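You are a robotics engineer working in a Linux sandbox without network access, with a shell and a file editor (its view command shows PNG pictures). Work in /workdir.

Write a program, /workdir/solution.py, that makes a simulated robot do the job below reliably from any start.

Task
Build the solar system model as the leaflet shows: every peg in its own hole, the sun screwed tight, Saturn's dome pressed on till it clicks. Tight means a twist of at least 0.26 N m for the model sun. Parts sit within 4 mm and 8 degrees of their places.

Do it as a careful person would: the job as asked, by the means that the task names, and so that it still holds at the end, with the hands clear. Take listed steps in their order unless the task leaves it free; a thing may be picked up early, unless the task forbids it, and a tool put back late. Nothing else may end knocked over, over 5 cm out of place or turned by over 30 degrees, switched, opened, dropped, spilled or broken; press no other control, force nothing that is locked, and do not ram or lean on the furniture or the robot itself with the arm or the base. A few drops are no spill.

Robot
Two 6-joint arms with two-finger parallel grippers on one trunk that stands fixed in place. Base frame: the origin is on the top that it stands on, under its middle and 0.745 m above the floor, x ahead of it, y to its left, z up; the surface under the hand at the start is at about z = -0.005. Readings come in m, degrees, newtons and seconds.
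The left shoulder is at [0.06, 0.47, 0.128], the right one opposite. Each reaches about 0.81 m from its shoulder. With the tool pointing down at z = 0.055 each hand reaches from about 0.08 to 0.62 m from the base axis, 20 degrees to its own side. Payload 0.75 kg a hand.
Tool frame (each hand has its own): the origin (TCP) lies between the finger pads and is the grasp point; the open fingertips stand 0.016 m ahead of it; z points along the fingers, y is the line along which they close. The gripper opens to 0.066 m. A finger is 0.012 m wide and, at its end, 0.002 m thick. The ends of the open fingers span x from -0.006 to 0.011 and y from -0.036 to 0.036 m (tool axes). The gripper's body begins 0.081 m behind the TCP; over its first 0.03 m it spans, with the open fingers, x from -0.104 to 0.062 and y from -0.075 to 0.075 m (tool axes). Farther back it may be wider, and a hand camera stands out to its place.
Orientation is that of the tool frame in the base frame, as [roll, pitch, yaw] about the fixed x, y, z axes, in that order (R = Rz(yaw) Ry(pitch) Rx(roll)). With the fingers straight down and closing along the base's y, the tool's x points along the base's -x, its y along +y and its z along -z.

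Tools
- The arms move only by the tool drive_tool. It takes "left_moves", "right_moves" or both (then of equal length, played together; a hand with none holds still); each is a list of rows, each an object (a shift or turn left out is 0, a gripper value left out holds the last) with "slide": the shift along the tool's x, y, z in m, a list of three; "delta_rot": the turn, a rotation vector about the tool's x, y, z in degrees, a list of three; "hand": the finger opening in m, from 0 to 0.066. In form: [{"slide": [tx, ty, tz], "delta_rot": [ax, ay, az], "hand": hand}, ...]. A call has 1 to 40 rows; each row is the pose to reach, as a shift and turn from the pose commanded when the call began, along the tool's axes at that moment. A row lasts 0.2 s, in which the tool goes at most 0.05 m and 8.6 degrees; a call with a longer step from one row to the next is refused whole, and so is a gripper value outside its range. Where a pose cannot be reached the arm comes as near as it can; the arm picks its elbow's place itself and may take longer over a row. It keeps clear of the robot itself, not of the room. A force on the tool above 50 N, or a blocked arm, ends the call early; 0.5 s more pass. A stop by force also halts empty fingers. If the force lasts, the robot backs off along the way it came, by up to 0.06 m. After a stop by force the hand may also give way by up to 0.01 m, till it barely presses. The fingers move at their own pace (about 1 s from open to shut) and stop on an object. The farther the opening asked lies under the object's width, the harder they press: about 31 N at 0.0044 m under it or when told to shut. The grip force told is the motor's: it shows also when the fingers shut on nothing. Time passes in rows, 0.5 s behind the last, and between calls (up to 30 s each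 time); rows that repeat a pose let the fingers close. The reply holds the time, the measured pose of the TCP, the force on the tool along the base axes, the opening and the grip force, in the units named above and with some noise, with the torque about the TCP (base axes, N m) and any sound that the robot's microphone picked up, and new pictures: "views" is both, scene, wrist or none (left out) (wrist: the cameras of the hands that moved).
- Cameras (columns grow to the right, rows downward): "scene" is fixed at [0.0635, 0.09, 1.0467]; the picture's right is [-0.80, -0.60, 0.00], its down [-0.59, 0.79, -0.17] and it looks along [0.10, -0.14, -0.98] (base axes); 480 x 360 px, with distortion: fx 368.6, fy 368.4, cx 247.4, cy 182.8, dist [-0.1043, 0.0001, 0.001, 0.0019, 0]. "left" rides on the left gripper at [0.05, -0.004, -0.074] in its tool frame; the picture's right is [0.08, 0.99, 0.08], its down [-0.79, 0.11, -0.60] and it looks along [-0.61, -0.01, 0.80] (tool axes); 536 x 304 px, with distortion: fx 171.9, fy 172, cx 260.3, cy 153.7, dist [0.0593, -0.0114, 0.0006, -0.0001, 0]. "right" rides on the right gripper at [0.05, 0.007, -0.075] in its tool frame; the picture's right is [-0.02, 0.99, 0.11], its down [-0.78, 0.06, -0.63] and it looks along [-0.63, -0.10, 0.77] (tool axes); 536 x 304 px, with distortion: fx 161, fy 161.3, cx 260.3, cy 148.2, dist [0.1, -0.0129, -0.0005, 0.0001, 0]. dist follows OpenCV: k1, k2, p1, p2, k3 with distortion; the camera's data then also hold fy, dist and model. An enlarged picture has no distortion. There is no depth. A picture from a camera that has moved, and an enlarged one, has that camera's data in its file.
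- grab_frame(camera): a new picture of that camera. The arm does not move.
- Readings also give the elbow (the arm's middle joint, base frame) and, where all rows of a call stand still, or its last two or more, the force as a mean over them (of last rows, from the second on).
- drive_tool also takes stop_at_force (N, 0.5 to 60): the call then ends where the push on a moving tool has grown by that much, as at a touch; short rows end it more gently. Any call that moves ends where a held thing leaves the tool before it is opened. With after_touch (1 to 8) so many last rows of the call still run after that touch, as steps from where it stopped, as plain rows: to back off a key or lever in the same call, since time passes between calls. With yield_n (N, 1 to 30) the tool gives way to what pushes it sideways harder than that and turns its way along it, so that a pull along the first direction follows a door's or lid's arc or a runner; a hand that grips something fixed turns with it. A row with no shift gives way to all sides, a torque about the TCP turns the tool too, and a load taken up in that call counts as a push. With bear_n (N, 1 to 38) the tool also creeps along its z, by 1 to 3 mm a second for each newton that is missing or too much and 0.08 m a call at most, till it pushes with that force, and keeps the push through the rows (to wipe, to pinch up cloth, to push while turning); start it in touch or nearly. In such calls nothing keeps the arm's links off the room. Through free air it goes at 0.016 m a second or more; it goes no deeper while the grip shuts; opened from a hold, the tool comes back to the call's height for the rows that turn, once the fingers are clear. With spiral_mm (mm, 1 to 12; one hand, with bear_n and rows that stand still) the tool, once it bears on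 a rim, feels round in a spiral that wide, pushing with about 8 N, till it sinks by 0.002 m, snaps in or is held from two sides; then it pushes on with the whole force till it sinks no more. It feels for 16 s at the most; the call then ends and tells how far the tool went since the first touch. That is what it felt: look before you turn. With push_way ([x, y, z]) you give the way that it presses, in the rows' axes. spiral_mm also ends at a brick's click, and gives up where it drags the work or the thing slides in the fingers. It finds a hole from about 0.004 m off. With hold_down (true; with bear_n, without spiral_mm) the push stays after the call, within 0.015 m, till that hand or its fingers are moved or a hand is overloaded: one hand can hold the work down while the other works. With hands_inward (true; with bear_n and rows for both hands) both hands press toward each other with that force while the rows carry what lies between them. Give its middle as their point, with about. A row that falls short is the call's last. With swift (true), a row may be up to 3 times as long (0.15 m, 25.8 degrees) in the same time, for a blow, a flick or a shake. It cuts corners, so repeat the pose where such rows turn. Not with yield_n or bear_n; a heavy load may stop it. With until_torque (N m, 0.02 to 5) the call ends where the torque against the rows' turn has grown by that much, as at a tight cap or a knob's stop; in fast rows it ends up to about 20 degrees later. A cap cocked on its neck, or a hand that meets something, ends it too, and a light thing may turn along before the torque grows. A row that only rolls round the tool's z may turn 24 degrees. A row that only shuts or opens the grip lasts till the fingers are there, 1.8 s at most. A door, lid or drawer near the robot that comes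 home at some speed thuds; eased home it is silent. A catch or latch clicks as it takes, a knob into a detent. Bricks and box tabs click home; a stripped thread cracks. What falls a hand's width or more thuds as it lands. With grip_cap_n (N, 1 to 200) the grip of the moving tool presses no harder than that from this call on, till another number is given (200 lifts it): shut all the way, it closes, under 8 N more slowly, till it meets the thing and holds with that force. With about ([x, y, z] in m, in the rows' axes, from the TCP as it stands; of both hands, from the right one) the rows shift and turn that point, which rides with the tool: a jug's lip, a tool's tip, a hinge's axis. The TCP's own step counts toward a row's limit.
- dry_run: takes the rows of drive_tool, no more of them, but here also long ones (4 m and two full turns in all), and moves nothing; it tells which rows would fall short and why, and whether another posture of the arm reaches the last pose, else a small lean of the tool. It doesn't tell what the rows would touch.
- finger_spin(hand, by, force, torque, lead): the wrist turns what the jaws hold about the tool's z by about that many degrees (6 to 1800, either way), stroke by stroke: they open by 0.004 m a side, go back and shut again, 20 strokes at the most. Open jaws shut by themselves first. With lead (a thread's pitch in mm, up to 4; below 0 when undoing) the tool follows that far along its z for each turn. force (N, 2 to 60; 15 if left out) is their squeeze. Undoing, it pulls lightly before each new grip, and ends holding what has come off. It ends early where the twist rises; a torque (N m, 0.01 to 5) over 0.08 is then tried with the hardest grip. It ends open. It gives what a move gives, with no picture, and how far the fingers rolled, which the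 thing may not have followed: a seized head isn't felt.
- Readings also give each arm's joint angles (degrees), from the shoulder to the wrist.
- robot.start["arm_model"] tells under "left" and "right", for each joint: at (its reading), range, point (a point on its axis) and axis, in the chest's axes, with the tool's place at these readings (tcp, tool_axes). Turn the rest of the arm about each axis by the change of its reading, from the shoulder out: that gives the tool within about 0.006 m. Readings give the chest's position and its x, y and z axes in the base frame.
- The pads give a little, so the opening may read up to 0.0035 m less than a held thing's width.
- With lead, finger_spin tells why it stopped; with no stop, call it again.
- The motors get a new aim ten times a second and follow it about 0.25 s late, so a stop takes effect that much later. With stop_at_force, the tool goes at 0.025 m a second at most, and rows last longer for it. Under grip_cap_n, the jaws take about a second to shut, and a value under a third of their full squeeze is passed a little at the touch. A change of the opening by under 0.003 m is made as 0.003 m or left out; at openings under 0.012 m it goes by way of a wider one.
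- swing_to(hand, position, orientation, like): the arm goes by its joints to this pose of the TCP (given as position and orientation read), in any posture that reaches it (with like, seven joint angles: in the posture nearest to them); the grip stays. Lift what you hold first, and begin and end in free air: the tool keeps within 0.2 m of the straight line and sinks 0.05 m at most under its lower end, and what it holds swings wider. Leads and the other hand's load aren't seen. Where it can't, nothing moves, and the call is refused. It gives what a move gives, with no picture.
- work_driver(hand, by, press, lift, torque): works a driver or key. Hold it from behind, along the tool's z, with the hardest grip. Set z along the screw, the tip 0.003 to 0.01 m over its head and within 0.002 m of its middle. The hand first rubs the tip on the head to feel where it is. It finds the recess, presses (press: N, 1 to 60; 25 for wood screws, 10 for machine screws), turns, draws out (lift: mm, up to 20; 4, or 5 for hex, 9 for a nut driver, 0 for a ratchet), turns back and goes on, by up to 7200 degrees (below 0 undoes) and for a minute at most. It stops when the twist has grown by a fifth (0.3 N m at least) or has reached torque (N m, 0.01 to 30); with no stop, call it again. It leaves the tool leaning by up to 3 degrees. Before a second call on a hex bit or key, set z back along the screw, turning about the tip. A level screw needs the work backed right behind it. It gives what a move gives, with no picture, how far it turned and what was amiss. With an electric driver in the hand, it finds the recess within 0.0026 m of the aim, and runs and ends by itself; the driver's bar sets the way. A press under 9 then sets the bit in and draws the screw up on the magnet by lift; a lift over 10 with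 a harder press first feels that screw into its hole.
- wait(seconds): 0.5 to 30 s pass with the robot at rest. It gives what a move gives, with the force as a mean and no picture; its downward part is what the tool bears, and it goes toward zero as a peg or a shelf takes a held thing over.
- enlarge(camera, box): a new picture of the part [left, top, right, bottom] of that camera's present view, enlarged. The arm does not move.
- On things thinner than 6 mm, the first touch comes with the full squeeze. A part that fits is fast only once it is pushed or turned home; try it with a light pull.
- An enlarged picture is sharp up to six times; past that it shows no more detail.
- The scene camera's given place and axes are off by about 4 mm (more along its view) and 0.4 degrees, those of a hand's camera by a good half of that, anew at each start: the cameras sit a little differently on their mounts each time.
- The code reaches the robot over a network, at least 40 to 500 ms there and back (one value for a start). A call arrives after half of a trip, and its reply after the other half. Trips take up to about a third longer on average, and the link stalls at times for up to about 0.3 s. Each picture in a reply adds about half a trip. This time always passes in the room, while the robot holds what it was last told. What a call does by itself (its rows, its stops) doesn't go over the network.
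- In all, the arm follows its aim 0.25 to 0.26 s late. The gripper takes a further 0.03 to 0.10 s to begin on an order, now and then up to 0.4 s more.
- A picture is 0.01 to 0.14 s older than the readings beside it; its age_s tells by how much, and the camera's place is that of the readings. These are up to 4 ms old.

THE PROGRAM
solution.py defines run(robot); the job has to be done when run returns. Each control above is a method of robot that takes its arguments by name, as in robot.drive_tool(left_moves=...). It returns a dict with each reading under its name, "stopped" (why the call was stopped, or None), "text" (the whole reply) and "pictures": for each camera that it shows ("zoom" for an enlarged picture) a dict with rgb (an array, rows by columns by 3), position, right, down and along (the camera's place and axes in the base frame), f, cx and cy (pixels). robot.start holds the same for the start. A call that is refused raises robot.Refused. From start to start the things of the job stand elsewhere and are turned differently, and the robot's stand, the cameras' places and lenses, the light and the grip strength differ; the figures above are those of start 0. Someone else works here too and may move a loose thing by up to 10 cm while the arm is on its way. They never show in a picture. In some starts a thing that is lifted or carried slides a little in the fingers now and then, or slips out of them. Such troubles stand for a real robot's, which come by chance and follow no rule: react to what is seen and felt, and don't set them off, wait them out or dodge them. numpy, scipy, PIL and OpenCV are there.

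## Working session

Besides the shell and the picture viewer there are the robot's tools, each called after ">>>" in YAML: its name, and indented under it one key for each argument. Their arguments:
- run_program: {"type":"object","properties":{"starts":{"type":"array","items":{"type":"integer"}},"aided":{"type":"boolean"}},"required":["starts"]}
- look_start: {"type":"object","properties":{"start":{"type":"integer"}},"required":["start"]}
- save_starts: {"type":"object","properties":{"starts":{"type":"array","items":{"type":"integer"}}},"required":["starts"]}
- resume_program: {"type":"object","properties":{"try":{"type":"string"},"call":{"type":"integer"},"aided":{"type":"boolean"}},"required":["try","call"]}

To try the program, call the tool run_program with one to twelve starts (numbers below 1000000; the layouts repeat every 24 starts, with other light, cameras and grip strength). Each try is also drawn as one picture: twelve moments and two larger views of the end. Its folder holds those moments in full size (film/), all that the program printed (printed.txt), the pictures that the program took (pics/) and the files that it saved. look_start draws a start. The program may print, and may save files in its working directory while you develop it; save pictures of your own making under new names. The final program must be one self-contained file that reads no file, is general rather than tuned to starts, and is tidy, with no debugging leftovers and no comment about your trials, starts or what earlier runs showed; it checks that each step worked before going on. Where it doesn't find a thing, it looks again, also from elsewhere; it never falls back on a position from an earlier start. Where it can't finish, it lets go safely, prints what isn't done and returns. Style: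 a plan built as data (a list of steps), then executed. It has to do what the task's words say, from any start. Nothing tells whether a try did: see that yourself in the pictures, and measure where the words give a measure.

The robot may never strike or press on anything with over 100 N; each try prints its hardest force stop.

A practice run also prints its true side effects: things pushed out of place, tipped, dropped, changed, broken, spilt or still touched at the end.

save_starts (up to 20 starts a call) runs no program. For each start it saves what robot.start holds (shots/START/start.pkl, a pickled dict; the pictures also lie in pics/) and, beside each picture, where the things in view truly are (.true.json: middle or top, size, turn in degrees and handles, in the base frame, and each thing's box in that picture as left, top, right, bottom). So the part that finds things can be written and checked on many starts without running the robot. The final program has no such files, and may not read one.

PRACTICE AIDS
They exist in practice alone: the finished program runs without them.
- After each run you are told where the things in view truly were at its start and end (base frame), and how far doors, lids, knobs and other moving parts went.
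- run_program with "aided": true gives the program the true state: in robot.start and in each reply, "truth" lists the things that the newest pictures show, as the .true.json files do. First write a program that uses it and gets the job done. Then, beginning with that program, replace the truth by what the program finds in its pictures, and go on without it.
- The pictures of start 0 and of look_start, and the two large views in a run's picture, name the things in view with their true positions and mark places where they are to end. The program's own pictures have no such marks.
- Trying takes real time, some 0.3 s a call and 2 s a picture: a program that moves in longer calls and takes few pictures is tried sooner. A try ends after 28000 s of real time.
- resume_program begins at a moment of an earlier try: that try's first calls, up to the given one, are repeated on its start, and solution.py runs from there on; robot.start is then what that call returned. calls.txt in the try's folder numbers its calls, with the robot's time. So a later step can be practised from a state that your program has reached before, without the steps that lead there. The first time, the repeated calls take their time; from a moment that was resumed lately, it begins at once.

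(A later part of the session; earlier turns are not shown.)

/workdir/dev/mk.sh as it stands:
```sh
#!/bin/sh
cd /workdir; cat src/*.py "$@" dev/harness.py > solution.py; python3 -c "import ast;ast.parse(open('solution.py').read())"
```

```bash
cd /workdir && cat src/30_arm.py src/40_plan.py
```

```text
# ------------------------------------------------------------------ the arms

OPEN, BASE_RADIUS, BASE_HEIGHT = .066, .09, .07
TCP = np.zeros(3)
STIFFNESS = np.array([43, 265, 227, 78, 37, 10.4])
# How far the joints come to rest behind their aims when they turn down and when they turn up.
LAG = np.array([[-.25, -1.7, -1., 0, 0, -.4], [.35, -.35, -.1, 0, 0, .4]]) * DEG
STICKY = LAG[0] < LAG[1]
JOINT_AXES = [2, 1, 1, 2, 1, 2]
JOINT_LIMITS = np.array([[-170, 170], [-85, 78], [22, 160], [-100, 100], [20, 120], [-165, 165]]) * DEG
# Expected size of an arm's errors: joint zeros, camera shift and turn, base shift and
# tilt, lengths of upper arm and forearm.
ERROR_SIZES = np.r_[.03, .02, .02, .08, .05, .04, [.0025] * 3, [.004] * 3,
                    [.008] * 3, .006, .006, .0015, .0015]
NO_ERROR = 0 * ERROR_SIZES


class Arm:
    """One arm.  Poses are true ones unless called read or aim; the load is in tool axes."""

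    def __init__(self, robot, side):
        self.robot, self.side, self.reply = robot, side, robot.start
        model = robot.start['arm_model'][side]
        chest = np.array(robot.start['chest position'])
        points, tcp = np.array(model['point']) + chest, np.array(model['tcp']) + chest
        self.shoulder, self.sign = points[1], np.sign(points[1, 1])
        self.links = norm([points[3] - points[1], points[5] - points[3], tcp - points[5]], axis=1)
        self.lens = robot.start['pictures'][side]
        C, M = camera_pose(self.lens)
        R = rot(rotvec(np.array(model['tool_axes']).T))
        self.mount = R.T @ (C - self.read()[0]), R.T @ M
        self.error = NO_ERROR
        self.aim, self.aim_known, self.lag = self.angles, False, LAG
        self.opening, self.load, self.heard = OPEN, None, ''

    # -- kinematics

    def base(self, error):
        return self.shoulder + error[12:15], turn(0, error[15]) @ turn(1, error[16])

    def forward(self, q, error=NO_ERROR):
        p, R = self.base(error)
        upper, fore, hand = self.links + np.r_[error[17:], 0]
        for i, length in enumerate([0, upper, fore, 0, 0, hand]):
            R = R @ turn(JOINT_AXES[i], q[..., i] + error[i])
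            p = p + length * R[..., 2]
        return p, R

    def joints(self, p, R, error=NO_ERROR):
        origin, B = self.base(error)
        upper, fore, hand = self.links + np.r_[error[17:], 0]
        x, y, z = np.moveaxis((p - hand * R[..., 2] - origin) @ B, -1, 0)
        waist = np.arctan2(y, x)
        elbow = np.arccos(np.clip((x * x + y * y + z * z - upper ** 2 - fore ** 2)
                                  / (2 * upper * fore), -1, 1))
        lift = np.arctan2(np.hypot(x, y), z) - np.arctan2(fore * np.sin(elbow),
                                                          upper + fore * np.cos(elbow))
        W = inv(B @ turn(2, waist) @ turn(1, lift + elbow)) @ R
        return np.stack([waist, lift, elbow, np.arctan2(W[..., 1, 2], W[..., 0, 2]),
                         np.arccos(np.clip(W[..., 2, 2], -1, 1)),
                         np.arctan2(W[..., 2, 1], -W[..., 2, 0])], -1) - error[:6]

    def camera(self, q, error=None):
        error = self.error if error is None else error
        p, R = self.forward(q, error)
        return p + R @ (self.mount[0] + error[6:9]), R @ rot(error[9:12]) @ self.mount[1]

    def leeway(self, p, R):
        """How far the joints stay from their limits at these poses."""
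        q = self.joints(p, R, self.error)
        return np.minimum(q - JOINT_LIMITS[:, 0], JOINT_LIMITS[:, 1] - q).min(-1)

    def base_gap(self, p, R, points):
        """How far the motors' aims for these poses keep tool points off the arm's own base."""
        p, R = self.forward(self.joints(p, R, self.error) + self.lag[1])
        x, y, z = np.moveaxis(p[:, None] + points @ inv(R) - flat(self.shoulder), -1, 0)
        return np.hypot((np.hypot(x, y) - BASE_RADIUS).clip(0), (z - BASE_HEIGHT).clip(0)).min(1)

    # -- readings

    def reading(self, name):
        return self.reply[f'{self.side}_{name}']

    def read(self):
        R = Rotation.from_euler('xyz', self.reading('orientation'), degrees=True).as_matrix()
        return np.array(self.reading('position')), R

    @property
    def angles(self):
        return self.joints(*self.read())

    def pose(self):
        return self.forward(self.angles, self.error)

    def place_of(self, point=TCP):
        p, R = self.pose()
        return p + R @ point

    def held(self):
        return self.load.moved(*self.pose())

    # -- camera

    def enlarge(self, box):
        reply = self.robot.enlarge(camera=self.side, box=[int(round(b)) for b in box])
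        return View(reply['pictures']['zoom'], self)

    def look(self, points=None):
        """The sharpest picture that holds those of the points which the camera can see."""
        lens = self.lens
        size = np.array(lens['rgb'].shape[1::-1])
        if points is None:
            return self.enlarge([0, 0, *size])
        C, M = self.camera(self.angles)
        d = (points - C) @ M
        xy = np.clip(d[:, :2] / np.maximum(d[:, 2:], .01), -1.8, 1.8)
        r2 = dot(xy, xy)[:, None]
        uv = lens['f'] * xy * (1 + lens['dist'][0] * r2 + lens['dist'][1] * r2 ** 2)
        uv = np.clip(uv + [lens['cx'], lens['cy']], 0, size)
        half = size * np.clip((np.ptp(uv, axis=0) / size).max(), 1 / 5, 1) / 2
        middle = np.clip((uv.min(0) + uv.max(0)) / 2, half, size - half)
        return self.enlarge([*(middle - half), *(middle + half)])

    def scan(self):
        """Overlapping enlarged pictures of all that shows above and between the fingers."""
        size = np.array(self.lens['rgb'].shape[1::-1])
        corners = [(x, y) for y in (0, .29) for x in (0, .3, .6)] + [(.3, .58)]
        return [self.enlarge([*(size * c), *(size * np.add(c, .4))]) for c in corners]

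    # -- motion

    def drive(self, aims, opening=None, **options):
        """Send the motors through these joint angles, a row each.  Tells if they fell short."""
        for first in range(0, len(aims), 40):
            p0, R0 = self.forward(self.aim)
            rows = [{'slide': (R0.T @ (p - p0)).tolist(), 'delta_rot': (rotvec(R0.T @ R) / DEG).tolist()}
                    for p, R in zip(*self.forward(np.array(aims[first:first + 40])))]
            if opening is not None:
                self.opening = rows[0]['hand'] = float(np.clip(opening, 0, OPEN))
            self.reply = self.robot.drive_tool(**{self.side + '_moves': rows}, **options)
            self.heard += str(self.reply.get('heard') or '')
            self.aim = aims[first:first + 40][-1]
            stopped = self.reply['stopped'] or 'out of reach' in self.reply['text']
            if stopped or 'bear_n' in options:
                self.aim, self.aim_known = self.angles + self.lag.mean(0), False
                return stopped
        return None

    def reset_aim(self):
        """Make the motors' aim known exactly; to be done in free air."""
        if not self.aim_known:
            aim = self.angles
            self.reply = self.robot.swing_to(hand=self.side, position=self.reading('position'),
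                                             orientation=self.reading('orientation'))
            self.aim, self.aim_known = aim, True

    def learn_lag(self, wanted, rising, gain):
        """Note by how much the joints have missed these angles, coming through free air."""
        if self.aim_known:
            change = gain * (np.array([~rising, rising]) | ~STICKY) * (wanted - self.angles)
            self.lag = LAG + np.clip(self.lag - LAG + change, -1.5 * DEG, 1.5 * DEG)

    def follow(self, path, pace=.035, touch=False, **options):
        """Drive along a finely drawn path of poses."""
        q = self.joints(*path, self.error)
        p, R = path
        cost = np.maximum(norm(np.diff(p, axis=0), axis=1) / pace,
                          norm(rotvec(inv(R[:-1]) @ R[1:]), axis=1) / (6 * DEG))
        gone = np.r_[0, np.cumsum(cost + 1e-9)]
        rows = np.r_[0, .5, np.ones(int(gone[-1])), .5].cumsum()
        q = np.stack([np.interp(rows / rows[-1] * gone[-1], gone, j) for j in q.T], -1)
        rising, moving = np.gradient(q, axis=0) > 0, np.ptp(q, axis=0) > .15 * DEG
        lag = np.where(moving, np.where(rising, self.lag[1], self.lag[0]), self.lag.mean(0))
        stopped = self.drive(q + lag, **options)
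        if not touch:
            self.learn_lag(q[-1], rising[-1], .6 * ((abs(q[-1] - q[-3]) > .4 * DEG) | ~STICKY))
        return stopped

    def slide(self, goal, R=None, point=TCP, pace=.012, **options):
        """Move a point that rides with the tool straight to its goal."""
        p0, R0 = self.pose()
        t = np.linspace(0, 1, 20)[:, None]
        axes = rot(t * rotvec((R0 if R is None else R) @ R0.T)) @ R0
        return self.follow(((1 - t) * (p0 + R0 @ point) + t * goal - axes @ point, axes), pace, **options)

    def jacobian(self, q, point):
        """Where a tool point is at these angles, and how it moves with each of them."""
        p, R = self.forward(q + 1e-5 * np.eye(7, 6), self.error)
        places = p + R @ point
        return places[6], (places[:6] - places[6]).T / 1e-5

    def approach(self, goal, R, point, way, gaps):
        """Bring a tool point exactly to the goal along a way, pausing so far short of it.

        A sticky joint either keeps its direction or stands still, and the others make up for it.
        Past the goal, the hand stops where it feels a touch.
        """
        places = goal - np.outer(gaps, way)
        self.slide(places[0], R, point, pace=.008)
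        q = self.joints(places - R @ point, R, self.error)
        rising, pace = q[-1] > q[0], abs(q[-1] - q[0]) / len(q)
        still = STICKY & (pace < np.where(pace == pace[1:3].min(), .25, .15) * DEG)
        for i in range(1, len(q)):
            before = self.angles
            wanted = np.where(still, before, q[i])
            place, J = self.jacobian(wanted, point)
            share = np.where(STICKY, .25, 1) * ~still
            wanted += share * (np.linalg.pinv(J * share, .02) @ (places[i] - place))
            aim = wanted + np.where(still, self.lag.mean(0), np.where(rising, self.lag[1], self.lag[0]))
            if gaps[i - 1] > 0:
                free = np.array(self.reading('ft_force'))
            stopped = self.drive([(self.aim + aim) / 2, aim])
            dbg('    down', mm(gaps[i]), mm(self.place_of(point) - places[i]), self.reading('ft_force'), still * 1)
            if stopped or gaps[i] < 0 and (free - self.reading('ft_force')) @ way > 3.5:
                return
            if gaps[i] > 0:
                waiting = STICKY & (abs(self.angles - before) < .05 * DEG) & (rising == (before > wanted))
                self.learn_lag(wanted, rising, ~(still | waiting) / (i + .3))

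    def roll(self, angle, pace=22 * DEG, **options):
        """Turn the last joint alone to this angle."""
        aims = np.tile(self.aim, (int(abs(angle - self.aim[5]) / pace) + 1, 1))
        aims[:, 5] = np.linspace(self.aim[5], angle, len(aims) + 1)[1:]
        return self.drive(aims, **options)

    def press(self, newtons, point=TCP, shift=TCP):
        """Lean straight down on what the hand touches at that point, by the joints' spring."""
        J = self.jacobian(self.angles, point)[1]
        torque = -newtons * J[2]
        play = (self.lag[1] - self.lag[0]) / 2 * np.tanh(torque / .3)
        aim = self.angles + self.lag.mean(0) + play + torque / STIFFNESS + np.linalg.pinv(J) @ shift
        aim[5] = self.aim[5]
        rows = int(abs(aim - self.aim).max() / (.4 * DEG)) + 2
        return self.drive(np.linspace(self.aim, aim, rows)[1:])

    def grip(self, opening, **options):
        self.drive([self.aim], opening, **options)
        self.opening = max(self.opening, self.reading('grip_width'))

    def holds(self, part):
        return -.0065 < self.reading('grip_width') - 2 * part.radius < .002

    def arc(self, poses, n=40):
        """A path through these poses that swings about the shoulder."""
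        keys = []
        for p, R in poses:
            wrist = p - self.links[2] * R[:, 2] - self.shoulder
            azimuth = np.arctan2(wrist[1], wrist[0])
            R = tool_axes(azimuth).T @ R
            lean = tip_over(UP, R[:, 2])
            keys.append([azimuth, *(turn(2, -azimuth) @ (p - self.shoulder)), *rotvec(lean),
                         rotvec(lean.T @ R)[2]])
        k = np.concatenate([np.linspace(a, b, n) for a, b in zip(keys, keys[1:])])
        p = self.shoulder + np.einsum('nij,nj->ni', turn(2, k[:, 0]), k[:, 1:4])
        return p, tool_axes(k[:, 0]) @ rot(k[:, 4:7]) @ turn(2, k[:, 7])


class Calibration:
    """Fits both arms' errors, the disc's pose and the kit's scale to pictures of the disc."""

    def __init__(self, arms, disc):
        self.arms, self.disc = arms, disc
        self.sights = {arm: [] for arm in arms}
        self.usual = np.r_[disc.origin, disc.yaw, disc.scale, NO_ERROR, NO_ERROR]
        self.sizes = np.r_[.05, .05, .02, .2, .04, ERROR_SIZES, ERROR_SIZES]
        self.state = 0 * self.sizes

    def add(self, view, covariance):
        floor = np.diag([.0002] * 3 + [.0006] * 3) ** 2
        weight = np.linalg.inv(np.linalg.cholesky(covariance + floor))
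        self.sights[view.arm].append((view.joints, self.disc.local(view.C),
                                      turn(2, -self.disc.yaw) @ view.M, weight))
        self.solve()

    def apply(self, state):
        x = self.usual + state * self.sizes
        self.disc.origin, self.disc.yaw, self.disc.scale = x[:3], x[3], x[4]
        for arm, error in zip(self.arms, np.split(x[5:], 2)):
            arm.error = error

    def misfit(self, state, data):
        self.apply(state)
        out = []
        for arm, (q, place, axes, weight) in data.items():
            C, M = arm.camera(q)
            seen = turn(2, self.disc.yaw) @ axes
            shift = np.einsum('ni,nij->nj', C - self.disc.world(place), seen)
            D = inv(seen) @ M
            twist = (D - inv(D))[:, [2, 0, 1], [1, 2, 0]] / 2
            out.append(np.einsum('nij,nj->ni', weight, np.c_[shift, twist]))
        return np.concatenate(out)

    def solve(self):
        data = {arm: [np.array(c) for c in zip(*rows)] for arm, rows in self.sights.items() if rows}
        eye = np.eye(len(self.state))
        for k in range(8):
            r = self.misfit(self.state, data)
            J = np.array([(self.misfit(self.state + 1e-4 * e, data) - r).ravel() / 1e-4 for e in eye])
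            weighted = J / np.repeat(1 + (k > 1) * dot(r, r) / 30, 6)
            step = np.linalg.solve(weighted @ J.T + eye, weighted @ r.ravel() + self.state)
            self.state -= step
            if k > 1 and abs(step).max() < .01:
                break
        self.apply(self.state)


# ------------------------------------------------------------------ choosing poses

def hand_points(opening):
    """Points on the fingers, their rail, the cameras and the wrist, in tool axes."""
    points = [block([-.022, 0, .022], np.linspace(-.077, .077, 13), [-.07, -.098]),
              block([.042, .054, .066], [-.014, 0, .014], [-.067, -.095]),
              block(np.linspace(-.12, -.06, 5), [-.026, 0, .026], [-.092, -.14])]
    points += [.048 * circle(10) + z * UP for z in (-.135, -.17, -.205, -.24)]
    for z in (.016, .01, .004, -.004, -.014, -.025, -.036, -.047, -.06):
        low, high, thick = (np.interp(z, [-.047, .016], ends)
                            for ends in ([-.03, -.005], [.032, .011], [.027, .003]))
        ys = np.outer([1, -1], [opening / 2, opening / 2 + thick]).ravel()
        points.append(block(np.linspace(low, high, 3), ys, [z]))
    return np.concatenate(points)


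def opening_for(part):
    return min(OPEN, 2 * part.radius + .016)


class Terrain:
    """The heights of all that the hands keep clear of, widened by several margins."""
    CELL, CORNER, SHAPE = .002, np.array([-.2, -.8]), (550, 800)

    def __init__(self, board, leaflet, disc, parts, tried):
        self.middle, self.tried = disc.origin, tried
        xy = self.CORNER + self.CELL * (np.moveaxis(np.indices(self.SHAPE), 0, -1) + .5)
        X = np.dstack([xy, np.zeros(self.SHAPE)])
        x, y, _ = np.moveaxis(board.local(X), -1, 0)
        on_board = (abs(x) < BOARD_HALF[0]) & (abs(y) < BOARD_HALF[1])
        level = np.where(on_board, BOARD_LEVEL, TABLE_LEVEL)
        level[norm(disc.local(X)[..., :2], axis=-1) < DISC_RADIUS] = 0
        along, behind, _ = np.moveaxis((X - leaflet.middle) @ leaflet.axes, -1, 0)
        card = np.minimum(LEAFLET_SLOPE * (behind + .008), 10 * (leaflet.half + .035 - abs(along)))
        clutter = np.minimum(x - .39, .11)
        level = np.maximum(level, TABLE_LEVEL + np.maximum(np.minimum(card, .28), clutter))
        self.ground = board.origin[2] + board.scale * level
        for mx, my, half_x, half_y, top in FIXTURES:
            level[(abs(x - mx) < half_x) & (abs(y - my) < half_y)] = top
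        height = board.origin[2] + board.scale * level
        for radius, top in ((.055, .055), (.035, .105), (.024, 1.)):
            height[norm(xy, axis=-1) < radius] = top
        height[(abs(xy[..., 0]) < .11) & (abs(abs(xy[..., 1]) - .47) < .11)] = .025
        height[norm(abs(xy - [.06, 0]) - [0, .47], axis=-1) < .095] = .085
        for part in parts:
            bounds = part.bounds()
            X = block(*(np.arange(a, b, .0015) for a, b in zip(bounds.min(0), bounds.max(0))))
            X = X[part.contains(X)]
            np.maximum.at(height, self.cells(X), X[:, 2])
        self.maps = [cv2.dilate(height, cv2.getStructuringElement(cv2.MORPH_ELLIPSE, (n, n)))
                     for n in (3, 7, 13, 25)]
        self.maps[-1] = np.maximum(self.maps[0], np.minimum(self.maps[-1], board.origin[2] + .07))

    def cells(self, X):
        index = np.clip((X[..., :2] - self.CORNER) / self.CELL, 0, np.subtract(self.SHAPE, 1))
        return tuple(np.moveaxis(index.astype(int), -1, 0))

    def allows(self, part):
        """Whether the part could lie like this without being sunk in the ground."""
        centre, foot = (X[2] - self.ground[self.cells(X)] + .004 for X in (part.centre, part.foot))
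        return centre > part.least_height and foot > -HOLE_DEPTH * (part.name in HOLES)

    def depths(self, p, R, points):
        """For each margin, how deep these tool points would lie in the terrain."""
        X = p[:, None] + points @ inv(R)
        cells = self.cells(X)
        return np.array([(heights[cells] - X[..., 2]).max(1) for heights in self.maps])

    def rate(self, arm, goal, R, point, opening, back):
        """The cost of bringing a tool point to the goal with these axes, from so far back."""
        p = goal - np.einsum('...ij,...j', R, point)
        R = np.broadcast_to(R, p.shape + (3,))
        before = p - back * R[..., 2]
        above = flat(before) + UP * np.maximum(before[..., 2:], p[..., 2:] + .095)
        leeway = np.min([arm.leeway(place, R) for place in (p, before, above)], axis=0)
        ok, cost = leeway > 3 * DEG, np.full(leeway.shape, np.inf)
        points = hand_points(opening)
        depths = np.maximum(*(self.depths(place[ok], R[ok], points) for place in (p, before)))
        gap = np.minimum(*(arm.base_gap(place[ok], R[ok], points) for place in (p, before)))
        tilt = angle_between(R[ok][..., 2], -UP)
        elbow = arm.joints(p[ok], R[ok], arm.error)[:, 2]
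        cost[ok] = (np.clip(depths[:3].T / .003, 0, [5, 1, 1]) @ [20, 4, 1] + (tilt / (30 * DEG)) ** 2
                    + np.exp(1 - leeway[ok] / (6 * DEG)) + np.exp((50 * DEG - elbow) / (15 * DEG))
                    + np.exp((.033 - gap) / .006))
        return cost

    def rate_holding(self, arm, part, R, point):
        """The cost of holding the part where it is."""
        cost = self.rate(arm, part.centre, R, point, opening_for(part), part.radius + .02)
        inward = flat(self.middle - part.centre)
        if norm(inward) < DISC_RADIUS:    # the camera has to see the disc
            cost += (1 + R[..., 0] @ inward / .1) ** 2 * (.6 - (R[..., 2] @ inward / .05).clip(-1, 0))
        for place, axes in self.tried:
            if norm(place - part.centre) < .01:
                cost += 10 * (norm(R - axes, axis=(-1, -2)) < .5)
        return cost


# Ways to take a part by its ball: the place between the pads with its cost, and the tool's
# tilt about the closing line and lean across it, both against the part's axis.
GRIP_POINTS = [(.002, .008, 0), (.002, .012, 1.5), (.005, .012, 2), (-.001, .012, 2)]
SPINS = turn(2, np.arange(24) * 15 * DEG)
Grasp = namedtuple('Grasp', 'cost arm axes point')


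def grasp_table(part):
    most = 0 if part.name in SATURN else 36 if part.name == 'sun' else 24 if part.radius > .01 else 12
    leans = range(-most, most + 1, 12)
    tilts = [tilt for tilt in range(-136, 137, 8) if abs(abs(tilt) - part.tilt / DEG) < 73]
    shows_foot = 40 if part.name == 'sun' else 16
    rows = [(turn(0, lean * DEG) @ tool_axes(0., tilt * DEG), [x, 0, z],
             cost + (lean / 15) ** 2 + min(tilt - shows_foot, 0) ** 2 * shows_foot / 6400)
            for x, z, cost in GRIP_POINTS for lean in leans for tilt in tilts]
    if part.name == 'dome':    # the fingertips have to stay above the ring
        rows = [(tool_axes(0., np.arctan(slope)), [.003 + x, 0, .0125 + .008 * abs(slope) - x * slope],
                 500 * abs(x) + 12 * abs(slope)) for x in (-.003, 0, .003) for slope in np.linspace(-.56, .56, 9)]
    if part.name == 'ring':    # to lift it off a flat surface
        rows.append((tool_axes(0.), [.003, 0, .015], 4))
    return [np.array(column) for column in zip(*rows)]


def rate_grasps(terrain, arm, table, part):
    """For each way to hold the part as it lies: the least cost and the tool's axes for that."""
    axes, points, costs = table
    lying = tip_over(UP, part.axis) @ turn(2, np.arctan2(part.axis[1], part.axis[0]))
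    R = lying @ SPINS @ axes[:, None]
    cost = terrain.rate_holding(arm, part, R, points[:, None])
    return cost.min(1) + costs / 2, R[np.arange(len(R)), cost.argmin(1)], points


def best_grasp(terrain, arms, part, goal):
    """The best way to take the part so that it can be put down as the goal."""
    grasps, table = [], grasp_table(part)
    for arm in arms:
        cost, axes, points = rate_grasps(terrain, arm, table, part)
        cost = cost + rate_grasps(terrain, arm, table, goal.moved(.003 * UP))[0]
        grasps.append(Grasp(cost.min(), arm, axes[cost.argmin()], points[cost.argmin()]))
    return min(grasps, key=lambda grasp: grasp.cost)
```

```bash
cd /workdir && sed -n 1,270p src/50_job.py
```

```text
# ------------------------------------------------------------------ the job

# Poses of the left hand (the right one mirrors them): x, y, z, heading and tilt in degrees.
REST = (.28, .45, .22, 0, 0)
SURVEY = [(.29, .05, .20, -20, 0), (.19, .02, .15, 10, 20), (.21, .05, .18, -160, 5),
          (.14, .20, .18, -70, 15), (.12, .30, .20, 10, 0), (.24, .42, .20, -120, 0),
          (.27, .42, .19, 0, 5), (.42, .42, .19, -70, 0), (.33, .24, .18, 0, 10),
          (.37, .20, .17, -110, 15)]
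CARRIER = {'ring': 'bowl', 'dome': 'ring'}
GAPS = [.024, .018, .013, .008, .003]
# Twists in N m as read, which includes up to 0.15 of the wrist's own friction.
TIGHT, THREAD_END = .42, .6


class Trouble(Exception):
    """Something did not work out; the step may be tried again."""


class Builder:
    """Knows where things are, and has a method for each kind of step in PLAN."""

    def __init__(self, robot):
        self.arms = [Arm(robot, side) for side in ('left', 'right')]
        self.arm = self.disc = self.board = self.leaflet = self.calibration = None
        self.parts, self.done = {}, []
        self.mirages = []     # what was taken for a part from afar and is none
        self.tried = []       # places and tool axes; a second try there is made with other axes

    @property
    def fitted(self):
        return [name for action, name in self.done if action == 'fit']

    @property
    def snapped(self):
        return any('snap' in arm.heard for arm in self.arms)

    # -- getting about

    def terrain(self, without=None):
        parts = [part for part in self.parts.values() if part.name != without]
        return Terrain(self.board, self.leaflet, self.disc, parts, self.tried)

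    def swing(self, arm, x, y, z, heading, tilt):
        goal = np.array([x, arm.sign * y, z]), tool_axes(arm.sign * heading * DEG, tilt * DEG)
        arm.follow(arm.arc([arm.pose(), goal]))

    def use(self, arm):
        """Make room for this arm (or for none) by sending the one at work to its rest."""
        if self.arm not in (None, arm):
            self.travel(np.multiply(REST[:3], [1, self.arm.sign, 1]), tool_axes(0.))
        self.arm = arm

    def route(self, p, R):
        """The lowest safe path from over the hand to over that pose, or None.

        It may bow to either side, and may keep the hand from turning close to its ends.
        """
        arm = self.arm
        terrain, ends = self.terrain(), [arm.pose(), (p, R)]
        inner = [(place + .4 * flat(self.disc.origin - place), axes) for place, axes in ends]
        points = np.r_[hand_points(arm.opening), arm.load.bounds() if arm.load else [TCP]]
        best, found = .6, None
        for bend, via in itertools.product((0, -.04, .04, -.08, .08), ([], inner[:1], inner[1:], inner)):
            path, axes = arm.arc([ends[0], *via, ends[1]])
            bow = np.sin(np.linspace(0, np.pi, len(path)))[:, None]
            path += bend * bow * unit(flat(path - arm.shoulder))
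            level = (path[:, 2] + terrain.depths(path, axes, points)[-1]).max() + .018
            path[:, 2] = np.linspace(max(level, path[0, 2]), max(level, p[2]), len(path))
            cost = level + abs(bend) / 2 + .02 * len(via) - 2 * min(0, arm.leeway(path, axes).min())
            if cost < best:
                best, found = cost, (path, axes)
        dbg('  travel', mm(p), found and (mm(found[0][[0, -1], 2]), len(found[0]), round(arm.leeway(*found).min() / DEG)), 'cost', round(best, 3))
        return found

    def travel(self, p, R, opening=None):
        """Rise, cross, and come down to the pose."""
        arm, route = self.arm, self.route(p, R)
        if route is None:
            raise Trouble('there is no free way for the hand')
        path, axes = route
        stopped = path[0, 2] > arm.place_of()[2] + .003 and arm.slide(path[0], pace=.025)
        arm.reset_aim()
        stopped = stopped or arm.follow((path, axes), opening=opening)
        if stopped or path[-1, 2] > p[2] + .003 and arm.slide(p, R, pace=.02):
            raise Trouble('the arm was stopped on its way')

    # -- looking

    def calibrate(self, arm):
        if self.disc is None:
            ahead = np.array([.31, 0, .02])
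            self.disc = Disc.find(arm.look(ahead + circle(8) * [.15, .24, 0]), ahead)
            if self.disc is None:
                return
            self.calibration = Calibration(self.arms, self.disc)
        view = arm.look(self.disc.world(.115 * circle(12)))
        covariance = self.disc.track(view) if self.disc.snap(view) else None
        if covariance is None and len(self.calibration.sights[arm]) > 2:
            view.place()
            covariance = self.disc.track(view)
        if covariance is not None:
            self.calibration.add(view, covariance)

    def survey(self, _=None):
        """Take pictures all over the table and find the parts; the first time, calibrate too."""
        self.use(None)
        views = []
        for arm in self.arms:
            self.swing(arm, *REST)
            arm.reset_aim()
        for arm in self.arms:
            arm.grip(OPEN)
            for pose in SURVEY:
                self.swing(arm, *pose)
                views += arm.scan()
                if self.board is None:
                    self.calibrate(arm)
            self.swing(arm, *REST)
        if self.disc is None or min(map(len, self.calibration.sights.values())) < 4:
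            self.disc = None
            raise Trouble('the orbit disc was not seen well enough')
        self.board = self.board or Disc(self.disc.origin, self.disc.yaw, self.disc.scale)
        dbg('disc', self.disc.origin, self.disc.yaw / DEG, self.disc.scale, [len(s) for s in self.calibration.sights.values()])
        for view in views:
            view.place()
        self.leaflet = find_leaflet(views, self.board)
        self.note_parts([name for name in SHAPES if name not in self.fitted], views)

    def note_parts(self, names, views, hints=(), least=0.):
        """Find these parts where nothing else is known to be."""
        terrain = self.terrain()
        stacked = [name for name in self.fitted if name in SATURN]
        taken = self.mirages + [part for part in self.parts.values() if part.name not in names + stacked]

        def possible(part):
            return terrain.allows(part) and all(norm(part.centre - p.centre) > p.radius for p in taken)

        found = find_parts(names, views, self.disc, possible, hints) if views else {}
        dbg('found', *[f'{n}{mm(p.centre).round().astype(int).tolist()} t{p.tilt / DEG:.0f} m{p.match:.2f}' for n, p in found.items()])
        self.parts.update({name: part for name, part in found.items() if part.match > least})

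    def go_round(self, centre, distance):
        """Take the camera to several sides of a place, pausing at each."""
        terrain, point = self.terrain(), distance * UP
        axes = (SPINS[:, None] @ tool_axes(0., np.arange(0, 41, 10) * DEG)).reshape(4, -1, 3, 3)[:, :15]
        costs = {arm: terrain.rate(arm, centre, axes, point, OPEN, 0) for arm in self.arms}
        self.use(min(self.arms, key=lambda arm: np.minimum(costs[arm].min(1), 8).sum()))
        sides = [R[cost.argmin()] for R, cost in zip(axes, costs[self.arm]) if cost.min() < 8]
        for R in sorted(sides, key=lambda R: self.arm.joints(centre - R @ point, R)[5]):
            if self.route(centre - R @ point, R):
                self.travel(centre - R @ point, R, OPEN)
                yield self.arm

    def locate(self, name):
        """The part's pose; a lost one is sought near its last place, then everywhere."""
        if name in self.parts and self.parts[name].match == 0:
            last = self.parts[name]
            sides = self.go_round(flat(last.centre) + self.disc.origin * UP, .13)
            views = [view for arm in sides for view in arm.scan()]
            del self.parts[name]
            self.note_parts([name], views, [last, self.seat(last, name)[0]], .55)
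        if name not in self.parts:
            self.survey()
        if name not in self.parts:
            self.mirages.clear()
            raise Trouble(f'the {name} is nowhere to be seen')
        part = self.parts[name]
        if part.tilt > 10 * DEG or part.match < .65 or name == 'sun' and not self.sits(part, name):
            ball = part.centre + (max(part.length, part.radius) + .006) * np.r_[np.eye(3), -np.eye(3), circle(8)]
            views = [arm.look(ball) for arm in self.go_round(part.centre, .06 + part.radius)]
            if len(views) > 1:
                self.parts[name] = part.recognise(views, self.terrain().allows)
                dbg('inspected', name, mm(self.parts[name].centre), self.parts[name].axis, round(self.parts[name].match, 2), len(views))
                if self.parts[name].match < .45:
                    self.mirages.append(part)
                    self.lose(part, 'did not show from nearby')
        return self.parts[name]

    def lose(self, part, how):
        self.parts[part.name] = part.at(part.centre, part.axis)
        self.done = [step for step in self.done if step[1] != part.name]
        raise Trouble(f'the {part.name} {how}')

    def see(self, part, slack=.02):
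        """A fresh fit of the part, from where the hand is."""
        seen = part.refit(self.arm.look(part.bounds(.01)), slack)
        dbg('  see', part.name, mm(seen.centre - part.centre), 'foot', mm(seen.foot - part.foot), 'tilt', round(seen.tilt / DEG, 1), 'match', round(seen.match, 2))
        if seen.match < .38 or norm(seen.centre - part.centre) > .007:
            self.lose(part, 'is not where it was')
        self.parts[part.name] = seen
        return seen

    def see_disc(self, near):
        """Place the disc anew, most exactly near that point, and with it all that it carries."""
        view = self.arm.look(self.disc.world(.115 * circle(12)))
        for shift in .005 * scatter(UP, 3):
            view.place(shift)
            if self.disc.track(view) is not None:
                break
        else:
            view = self.arm.look()
            if not self.disc.snap(view) or self.disc.track(view) is None:
                dbg('  NO TRACK')
                return
        C, M = self.arm.camera(view.joints)
        D = M @ view.M.T
        R = turn(2, rotvec(D)[2])
        shift = C + D @ (near - view.C) - R @ near
        dbg('  disc', mm(shift + R @ near - near), (rotvec(D) / DEG).round(2))
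        self.disc = Disc(shift + R @ self.disc.origin, self.disc.yaw + rotvec(D)[2], self.disc.scale)
        for name in self.fitted:
            self.parts[name] = self.parts[name].moved(shift, R)

    def check_hold(self):
        arm = self.arm
        if not arm.holds(arm.load):
            part, arm.load = arm.held(), None
            self.lose(part.at(flat(part.centre) + self.disc.origin * UP), 'slipped out of the fingers')

    def see_load(self):
        """Measure how the part sits in the fingers."""
        self.check_hold()
        arm = self.arm
        part, (p, R) = arm.held(), arm.pose()
        seen = part.refit(arm.look(part.bounds(.012)), .02, held=True)
        dbg('  load', mm(R.T @ (seen.centre - p)), 'moved', mm(R.T @ (seen.centre - part.centre)), 'foot', mm(R.T @ (seen.foot - part.foot)), 'match', round(seen.match, 2), arm.reading('grip_width'))
        if seen.match > .45:
            arm.load = seen.moved(-R.T @ p, R.T)

    # -- places

    def seat(self, part, hole):
        """The part as it is let go at that place, and how far it has sunk in or on by then."""
        axis, scale = UP, self.disc.scale
        if hole in HOLES:
            foot, sunk = self.disc.world(HOLES[hole] - HOLE_DEPTH * UP), scale * HOLE_DEPTH
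        elif hole == 'sun':
            foot, sunk = self.disc.world(THREAD_START * UP), scale * (STUD_HEIGHT - THREAD_START)
        elif hole == 'ring':
            foot, axis, sunk = self.parts['bowl'].centre, self.parts['bowl'].axis, scale * PIN_HEIGHT
        else:
            ring, gap = self.parts['ring'], 0 if self.snapped else SNAP_TRAVEL
            foot, axis = ring.centre + (ring.top + gap) * ring.axis, ring.axis
            sunk = scale * PIN_HEIGHT - 2 * ring.top - gap
        return part.at(foot + part.length * axis, axis, self.disc.origin[2] + .001), sunk

    def sits(self, part, hole):
        """Whether the part is at that place, given the play of a peg in its hole."""
        off = part.centre - self.seat(part, hole)[0].centre
        return -.003 - THREAD_START < off[2] < .003 and norm(flat(off)) < .0055

    def resting_places(self, part, tilts):
        """Poses of the part, so far off the upright, on a free and level spot for each arm."""
        spots = block(np.arange(.08, .42, .02), np.arange(-.34, .35, .02), [0.])
        terrain = self.terrain(part.name)
        ground = terrain.maps[-1][terrain.cells(spots[:, None] + np.r_[.04 * circle(12), [TCP]])]
        for arm in self.arms:
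            best = np.argmin(30 * np.ptp(ground, axis=1) + norm(spots - [.15, .15 * arm.sign, 0], axis=1))
            for tilt, heading in itertools.product(tilts, circle(8)):
                height = max(part.length * np.cos(tilt) + part.rods[0, 0] * np.sin(tilt), part.radius * np.sin(tilt))
                axis = np.cos(tilt) * UP + np.sin(tilt) * heading
                yield part.at(spots[best] + (ground[best].max() + height) * UP, axis)

    def choose_move(self, part):
        """A grasp, and where it takes the part: to its own place, or where the grasp can be changed."""
        terrain, goal = self.terrain(part.name), self.seat(part, part.name)[0]
        direct = best_grasp(terrain, self.arms, part, goal)
        moves, stops = [(direct.cost, direct, goal, part.name)], []
```

```bash
cd /workdir && sed -n 271,530p src/50_job.py; cat dev/harness.py
```

```text
        if direct.cost > 8 and part.name in HOLES:
            stops += [(self.seat(part, hole)[0], hole, 3) for hole in HOLES if hole not in self.fitted + [part.name]]
        if direct.cost > 16 and part.tilt > 30 * DEG:
            stops += [(stop, None, 8) for stop in self.resting_places(part, [part.lying_tilt])]
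        for stop, hole, bother in stops:
            first = best_grasp(terrain, self.arms, part, stop)
            moves.append((first.cost + best_grasp(terrain, self.arms, stop, goal).cost + bother, first, stop, hole))
        cost, grasp, stop, hole = min(moves, key=lambda move: move[0])
        dbg('MOVE', part.name, 'to', hole, grasp.arm.side, 'cost', round(cost, 1), 'direct', round(direct.cost, 1), 'tilt', round(angle_between(grasp.axes[:, 2], -UP) / DEG), 'axis in tool', grasp.axes.T @ part.axis, mm(grasp.point))
        if cost > 50:
            raise Trouble(f'the hands cannot get at the {part.name}')
        return grasp, stop, hole

    # -- handling

    def pick(self, part, grasp):
        _, arm, R, point = grasp
        self.tried.append((part.centre, R))
        self.use(arm)
        self.travel(part.centre - R @ (point + (part.radius + .02) * UP), R, opening_for(part))
        part = self.see(part)
        arm.approach(part.centre, R, point, R[:, 2], np.subtract(GAPS, GAPS[-1]))
        if norm(arm.place_of(point) - part.centre) > .006:
            self.let_go(part)
            self.lose(part, 'could not be reached that way')
        p, R = arm.pose()
        arm.grip(0)
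        dbg('  shut', arm.reading('grip_width'), round(2 * part.radius, 4), arm.reading('ft_force'))
        if not arm.holds(part):
            self.let_go(part)
            self.lose(part, 'was missed by the fingers')
        load = self.parts.pop(part.name).moved(-R.T @ p, R.T)
        arm.load = load.at(load.centre * [1, 0, 1], load.axis)
        arm.slide(p + .03 * UP, R, touch=True)
        self.see_load()

    def let_go(self, part):
        arm = self.arm
        arm.grip(opening_for(part))
        arm.load, self.parts[part.name] = None, part
        p, R = arm.pose()
        arm.slide(p - (part.radius + .02) * R[:, 2], R, pace=.008, touch=True)

    def best_axes(self, terrain, goal):
        """The cost and the tool's axes of the best way to hold the load as the goal."""
        load, down = self.arm.load, tool_axes(0.)
        R = tip_over(UP, goal.axis) @ SPINS @ tip_over(down @ load.axis, UP) @ down
        cost = terrain.rate_holding(self.arm, goal.moved(.003 * UP), R, load.centre)
        return cost.min(), R[cost.argmin()]

    def carry(self, goal, height):
        """Bring the load so high over its goal.  Gives the tool's axes."""
        cost, R = self.best_axes(self.terrain(), goal)
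        dbg('  carry cost', round(cost, 1))
        if cost > 60:
            raise Trouble(f'the {goal.name} sits badly in the fingers')
        self.travel(goal.foot + height * UP - R @ self.arm.load.foot, R)
        return R

    def lay_down(self, goal):
        R = self.carry(goal, .03)
        self.see_load()
        self.arm.approach(goal.centre, R, self.arm.load.centre, -UP, GAPS + [-.001, -.004])
        self.let_go(goal)

    def empty_hand(self):
        """Lay down what is still held after some trouble, as flat as the hand can."""
        if self.arm and self.arm.load:
            self.check_hold()
            load, terrain = self.arm.load, self.terrain()
            places = self.resting_places(load, np.linspace(0, load.lying_tilt, 5) if load.name in HOLES else [0])
            self.lay_down(min(places, key=lambda goal: self.best_axes(terrain, goal)[0] - 10 * goal.tilt))

    def insert(self, hole):
        """Set the load into its hole or onto its pin, and let go of it there."""
        arm, R = self.arm, None
        for attempt in range(8):
            goal, sunk = self.seat(arm.load, hole)
            if R is None:
                R = self.carry(goal, sunk + .032)
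            if hole in CARRIER:
                arm.slide(goal.foot + (sunk + .04) * UP - flat(R @ [.033, 0, .045]), R, arm.load.foot)
            self.see_disc(goal.foot)
            if hole in CARRIER:
                self.see(self.parts[CARRIER[hole]])
            self.see_load()
            before, goal, tip = goal, self.seat(arm.load, hole)[0], arm.load.foot
            if norm(goal.foot - before.foot) > .008 or angle_between(R @ arm.load.axis, goal.axis) > 7 * DEG:
                R = None
                continue
            R, mouth = tip_over(R @ arm.load.axis, goal.axis) @ R, goal.foot + sunk * goal.axis
            aside = .0012 * (attempt > 3) * (-1) ** attempt * unit(flat(mouth - arm.camera(arm.angles)[0]))
            arm.approach(mouth + aside, R, tip, -goal.axis, GAPS + list(-np.arange(.002, sunk + .005, .004)))
            entered = mouth[2] - min(.005, .55 * sunk)
            if arm.place_of(tip)[2] > entered and attempt >= 2 and hole in HOLES:
                arm.drive([arm.aim] * 3, bear_n=5, spiral_mm=3, push_way=(R.T @ -UP).tolist())
                dbg('  spiral', mm(arm.place_of(tip) - mouth), arm.reading('ft_force'))
            elif goal.foot[2] + .002 < arm.place_of(tip)[2] < mouth[2] - .002:
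                arm.press(6, tip)
                dbg('  pressed', mm(arm.place_of(tip) - mouth), arm.reading('ft_force'))
            dbg('  in', attempt, mm(arm.place_of(tip) - mouth), 'of', mm(sunk), arm.reading('ft_force'))
            self.check_hold()
            if arm.place_of(tip)[2] < entered:
                arm.press(0, tip)
                return self.let_go(goal)
            arm.slide(flat(arm.place_of(tip)) + (mouth[2] + .034) * UP, R, tip, touch=True)
            arm.reset_aim()
            if attempt in (3, 7):
                self.tried.append((goal.centre, R))
                R = None
        raise Trouble(f'the {goal.name} does not go into its place')

    # -- the steps

    def fit(self, name):
        """Put the part in its place."""
        for _ in range(4):
            part = self.locate(name)
            if self.sits(part, name):
                return
            grasp, goal, hole = self.choose_move(part)
            self.pick(part, grasp)
            if hole is None:
                self.lay_down(goal)
                continue
            self.insert(hole)
            self.see_disc(goal.foot)
            goal, sunk = self.seat(part, hole)
            part = self.see(goal)
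            if hole not in CARRIER:
                part.axis = unit(part.centre - goal.foot - sunk / 2 * UP)
        raise Trouble(f'the {name} does not sit right')

    def screw(self, name):
        """Turn the sun down its thread in strokes, bearing on it so that the disc stays put."""
        self.use(min(self.arms, key=lambda arm: norm(arm.shoulder - self.disc.origin)))
        arm, point = self.arm, .007 * UP
        for _ in range(8):
            sun = self.parts[name]
            x, y, _ = sun.centre - arm.shoulder
            R = tool_axes(np.arctan2(y, x)) @ turn(2, -155 * DEG)
            self.travel(sun.centre + .04 * UP - R @ point, R, OPEN)
            self.see_disc(self.disc.origin)
            sun = self.see(sun.at(self.parts[name].centre, UP, self.disc.origin[2] + .001), slack=.001)
            to_go = (sun.foot - self.disc.origin)[2] / (self.disc.scale * THREAD_PITCH) * 2 * np.pi
            arm.approach(sun.centre, R, point, -UP, np.subtract(GAPS, GAPS[-1]))
            arm.grip(0)
            arm.press(9, point)
            dbg('stroke', mm(sun.foot - self.disc.origin), 'to go', round(to_go / DEG), arm.reading('ft_force'), arm.reading('grip_width'))
            free = min(arm.aim[5] + to_go - 80 * DEG, JOINT_LIMITS[5, 1])
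            if free > arm.aim[5]:
                arm.roll(free, 14 * DEG, until_torque=.2)
                dbg('  rolled', round(arm.angles[5] / DEG), arm.reading('wrist_torque'), arm.reading('ft_force'), arm.reading('grip_width'))
            twist = self.tighten(point) if arm.aim[5] < JOINT_LIMITS[5, 1] - 10 * DEG else 0
            arm.roll(arm.angles[5])
            arm.press(0, point)
            self.let_go(sun)
            self.see_disc(self.disc.origin)
            sun = self.see(self.parts[name], slack=.001)
            dbg('tight', twist, mm(sun.foot - self.disc.origin))
            if twist >= TIGHT and (sun.foot - self.disc.origin)[2] < .0015:
                return
        raise Trouble('the sun does not get tight')

    def tighten(self, point):
        """Turn on in small steps.  Gives the twist reached, or 0 if the stroke ends first."""
        arm, strain, most = self.arm, 0, 0
        arm.press(11, point)
        while arm.aim[5] < JOINT_LIMITS[5, 1]:
            twist = arm.reading('wrist_torque')[2]
            dbg('    twist', round(arm.angles[5] / DEG, 1), twist, arm.reading('ft_force'))
            strain, most = strain + max(0, twist - .3), max(most, twist)
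            if twist >= THREAD_END or strain > 2:
                return most
            if twist > .3:
                arm.press(11 + 4 * strain, point)
            arm.roll(arm.aim[5] + (1 if twist > .17 else 2.5) * DEG)
        return 0

    def click(self, name):
        """Press on the dome with the shut fingertips until it is heard to snap home."""
        if self.snapped:
            return
        dome, tips = self.parts[name], np.array([.003, 0, .016])
        terrain, axes = self.terrain(name), (SPINS[:, None] @ tool_axes(0., [0, .2, .4])).reshape(-1, 3, 3)
        costs = {arm: terrain.rate(arm, dome.centre + dome.top * UP, axes, tips, .03, .02) for arm in self.arms}
        self.use(min(self.arms, key=lambda arm: costs[arm].min()))
        arm, R = self.arm, axes[costs[self.arm].argmin()]
        self.travel(dome.centre + (dome.top + .03) * UP - R @ tips, R, .04)
        dome = self.see(dome)
        top = dome.centre + dome.top * UP
        arm.grip(0)
        arm.approach(top, R, tips, -UP, GAPS + [-.001, -.004])
        anchor = top
        for newtons in range(8, 41, 4):
            arm.press(newtons, tips, flat(anchor - arm.place_of(tips)))
            dbg('  press', newtons, mm(arm.place_of(tips) - top), arm.reading('ft_force'), arm.heard)
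            drift = arm.place_of(tips) - top
            anchor = anchor - .7 * drift
            if 'snap' in arm.heard or norm(drift) > .009:
                break
        arm.press(0, tips)
        arm.slide(top + .03 * UP, R, tips, touch=True)
        arm.grip(OPEN)
        if 'snap' not in arm.heard:
            raise Trouble('the dome did not click')

    def review(self, _):
        """Look at the finished model from all sides; what is out of place is fitted again."""
        views = []
        for arm in self.go_round(self.disc.origin, .14):
            views += arm.scan()
        self.see_disc(self.disc.origin)
        for name in [name for name in self.fitted if name != 'bowl']:
            part = self.seat(self.parts[name], name)[0] if name == 'dome' else self.parts[name]
            seen = part.at(part.centre, part.axis).fit(best_views(views, part.centre, part.radius),
                                                       (.001, .001) if name == 'dome' else (.003, .0015, .001), bool(part.prints))
            dbg('  review', name, mm(seen.centre - self.seat(seen, name)[0].centre), round(seen.match, 2))
            if seen.match < .35 or name != 'ring' and not self.sits(seen, name):
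                self.lose(part, 'is out of its place')
            self.parts[name] = seen


PLAN = [('survey', 'table'), ('fit', 'sun'), ('screw', 'sun'),
        ('fit', 'venus'), ('fit', 'mercury'),
        ('fit', 'mars'), ('fit', 'moon'), ('fit', 'earth'),
        ('fit', 'neptune'), ('fit', 'uranus'), ('fit', 'jupiter'),
        ('fit', 'bowl'), ('fit', 'ring'), ('fit', 'dome'), ('click', 'dome'), ('review', 'model')]


def run(robot):
    def attempt(action, *arguments):
        try:
            action(*arguments)
        except (Trouble, robot.Refused) as trouble:
            print('Trouble:', trouble)
            dbg('TROUBLE', trouble)
            return False
        return True

    builder, pending, failures = Builder(robot), PLAN, Counter()
    while pending and failures[pending[0]] < 5:
        action, name = step = pending[0]
        dbg('STEP', *step)
        if attempt(getattr(builder, action), name):
            builder.done.append(step)
        else:
            failures[step] += 1
            attempt(builder.empty_hand)
        pending = [step for step in PLAN if step not in builder.done]
    attempt(builder.use, None)
    print('Not done: ' + ', '.join(map(' '.join, pending)) if pending else 'The model is built.')


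# ---- development harness (not part of the final program)
import pickle as _pk, time as _time, traceback as _tb, os as _os, sys as _sys
np.set_printoptions(precision=4, suppress=True, linewidth=200)
class Rec:
    def __init__(s, robot):
        s.r = robot; s.start = robot.start; s.Refused = robot.Refused; s.truth = {}; s.n = 0; s.old = None; s.z = 0
        if robot.start.get('time_s', 1) > 0:
            _sys.path.insert(0, '/workdir/dev'); import replay
            run, n = open('/workdir/dev/resume.txt').read().split()
            s.old = replay.Replay('/workdir/runs/' + run); s.upto = int(n); s.start = s.old.start; s.old.Refused = s.Refused
        s.log = [('start', {}, s.strip(s.start))]; s.tr(s.start); s.t = 0; s.w0 = _time.time()
        s.out = open('dbg.txt', 'w')
    def tr(s, r):
        for t in r.get('truth') or []: s.truth[t['name'].split()[-1]] = t
    def strip(s, r):
        r = dict(r); r['pictures'] = {k: {a: b for a, b in v.items() if a != 'rgb'} for k, v in r.get('pictures', {}).items()}; return r
    def __getattr__(s, name):
        if name.startswith('__'): raise AttributeError(name)
        def f(**kw):
            try: r = getattr(s.old if s.old and s.n < s.upto else s.r, name)(**kw)
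            except s.Refused as e:
                s.n += 1; s.log.append((name, kw, {'refused': str(e)})); dbg('REFUSED', name, e); raise
            s.n += 1; s.z += name == 'enlarge'; s.log.append((name, kw, s.strip(r))); s.tr(r); s.t = r.get('time_s', s.t)
            if name != 'enlarge':
                x = [l for l in r['text'].split('\n') if l and not l.startswith(('time_s', 'left_', 'right_', 'chest', 'left joints allow', 'right joints allow'))]
                if x or r['stopped']: dbg('   >>', name, r['stopped'], '|', ' | '.join(x))
            return r
        return f
REC = None
def dbg(*a):
    if REC is None: return print(*a)
    print(f'[{REC.n} z{REC.z} {REC.t:.0f}s w{_time.time()-REC.w0:.0f}]', *a, file=REC.out, flush=True)
def mm(x): return np.round(np.asarray(x) * 1000, 1)
CASES = []
_refit = Part.refit
def _rf(part, v, slack, **k):
    CASES.append(dict(n=REC.n, who=_sys._getframe(1).f_code.co_name, name=part.name, scale=part.scale, centre=part.centre, axis=part.axis, floor=part.floor, slack=slack,
      views=[dict(n=REC.n, f=v.f, middle=v.middle, size=v.size, C=v.C, M=v.M, opening=v.opening, tool=v.tool)]))
    return _refit(part, v, slack, **k)
Part.refit = _rf
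SETS = []
_vi = View.__init__
def _init(s, pic, arm): _vi(s, pic, arm); s.n = REC.n if REC else 0
View.__init__ = _init
def _state(b, kind, views, **k):
    d = lambda x: (x.origin, x.yaw, x.scale)
    pp = lambda p: dict(name=p.name, scale=p.scale, centre=p.centre, axis=p.axis, floor=p.floor)
    pv = lambda v: dict(n=v.n, f=v.f, middle=v.middle, size=v.size, C=v.C, M=v.M, opening=v.opening, tool=v.tool)
    SETS.append(dict(kind=kind, n=REC.n if REC else 0, views=[pv(v) for v in views], disc=d(b.disc), board=d(b.board), parts=[pp(p) for p in b.parts.values()],
                     done=list(b.done), leaflet=tuple(b.leaflet), errors=[a.error for a in b.arms], **k))
_note, _recognise, _see_disc, _choose = Builder.note_parts, Part.recognise, Builder.see_disc, Builder.choose_move
def _n(b, names, views, *a, **k): _state(b, 'note', views, names=names); return _note(b, names, views, *a, **k)
def _r(p, views, *a, **k):
    f = _sys._getframe(1)
    if f.f_code.co_name in ('locate', 'inspect'): _state(f.f_locals['self'], 'inspect', views, names=[p.name])
    return _recognise(p, views, *a, **k)
def _s(b, near):
    x = _see_disc(b, near); f = _sys._getframe(1)
    if f.f_code.co_name == 'review': _state(b, 'review', f.f_locals['views'])
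    return x
def _c(b, part): _state(b, 'move', [], names=[part.name]); return _choose(b, part)
Builder.note_parts, Part.recognise, Builder.see_disc, Builder.choose_move = _n, _r, _s, _c
_main = run
def run(robot):
    global REC
    REC = Rec(robot)
    try: _main(REC)
    except BaseException:
        dbg(_tb.format_exc()); print('CRASH', _tb.format_exc()[-400:])
    finally:
        dbg('end'); _pk.dump(REC.log, open('log.pkl', 'wb')); _pk.dump(CASES, open('cases.pkl', 'wb')); _pk.dump(SETS, open('sets.pkl', 'wb'))
```

```bash
cd /workdir && sh dev/mk.sh && cp -r src dev/src023 && wc -l solution.py
```

```text
1737 solution.py
```

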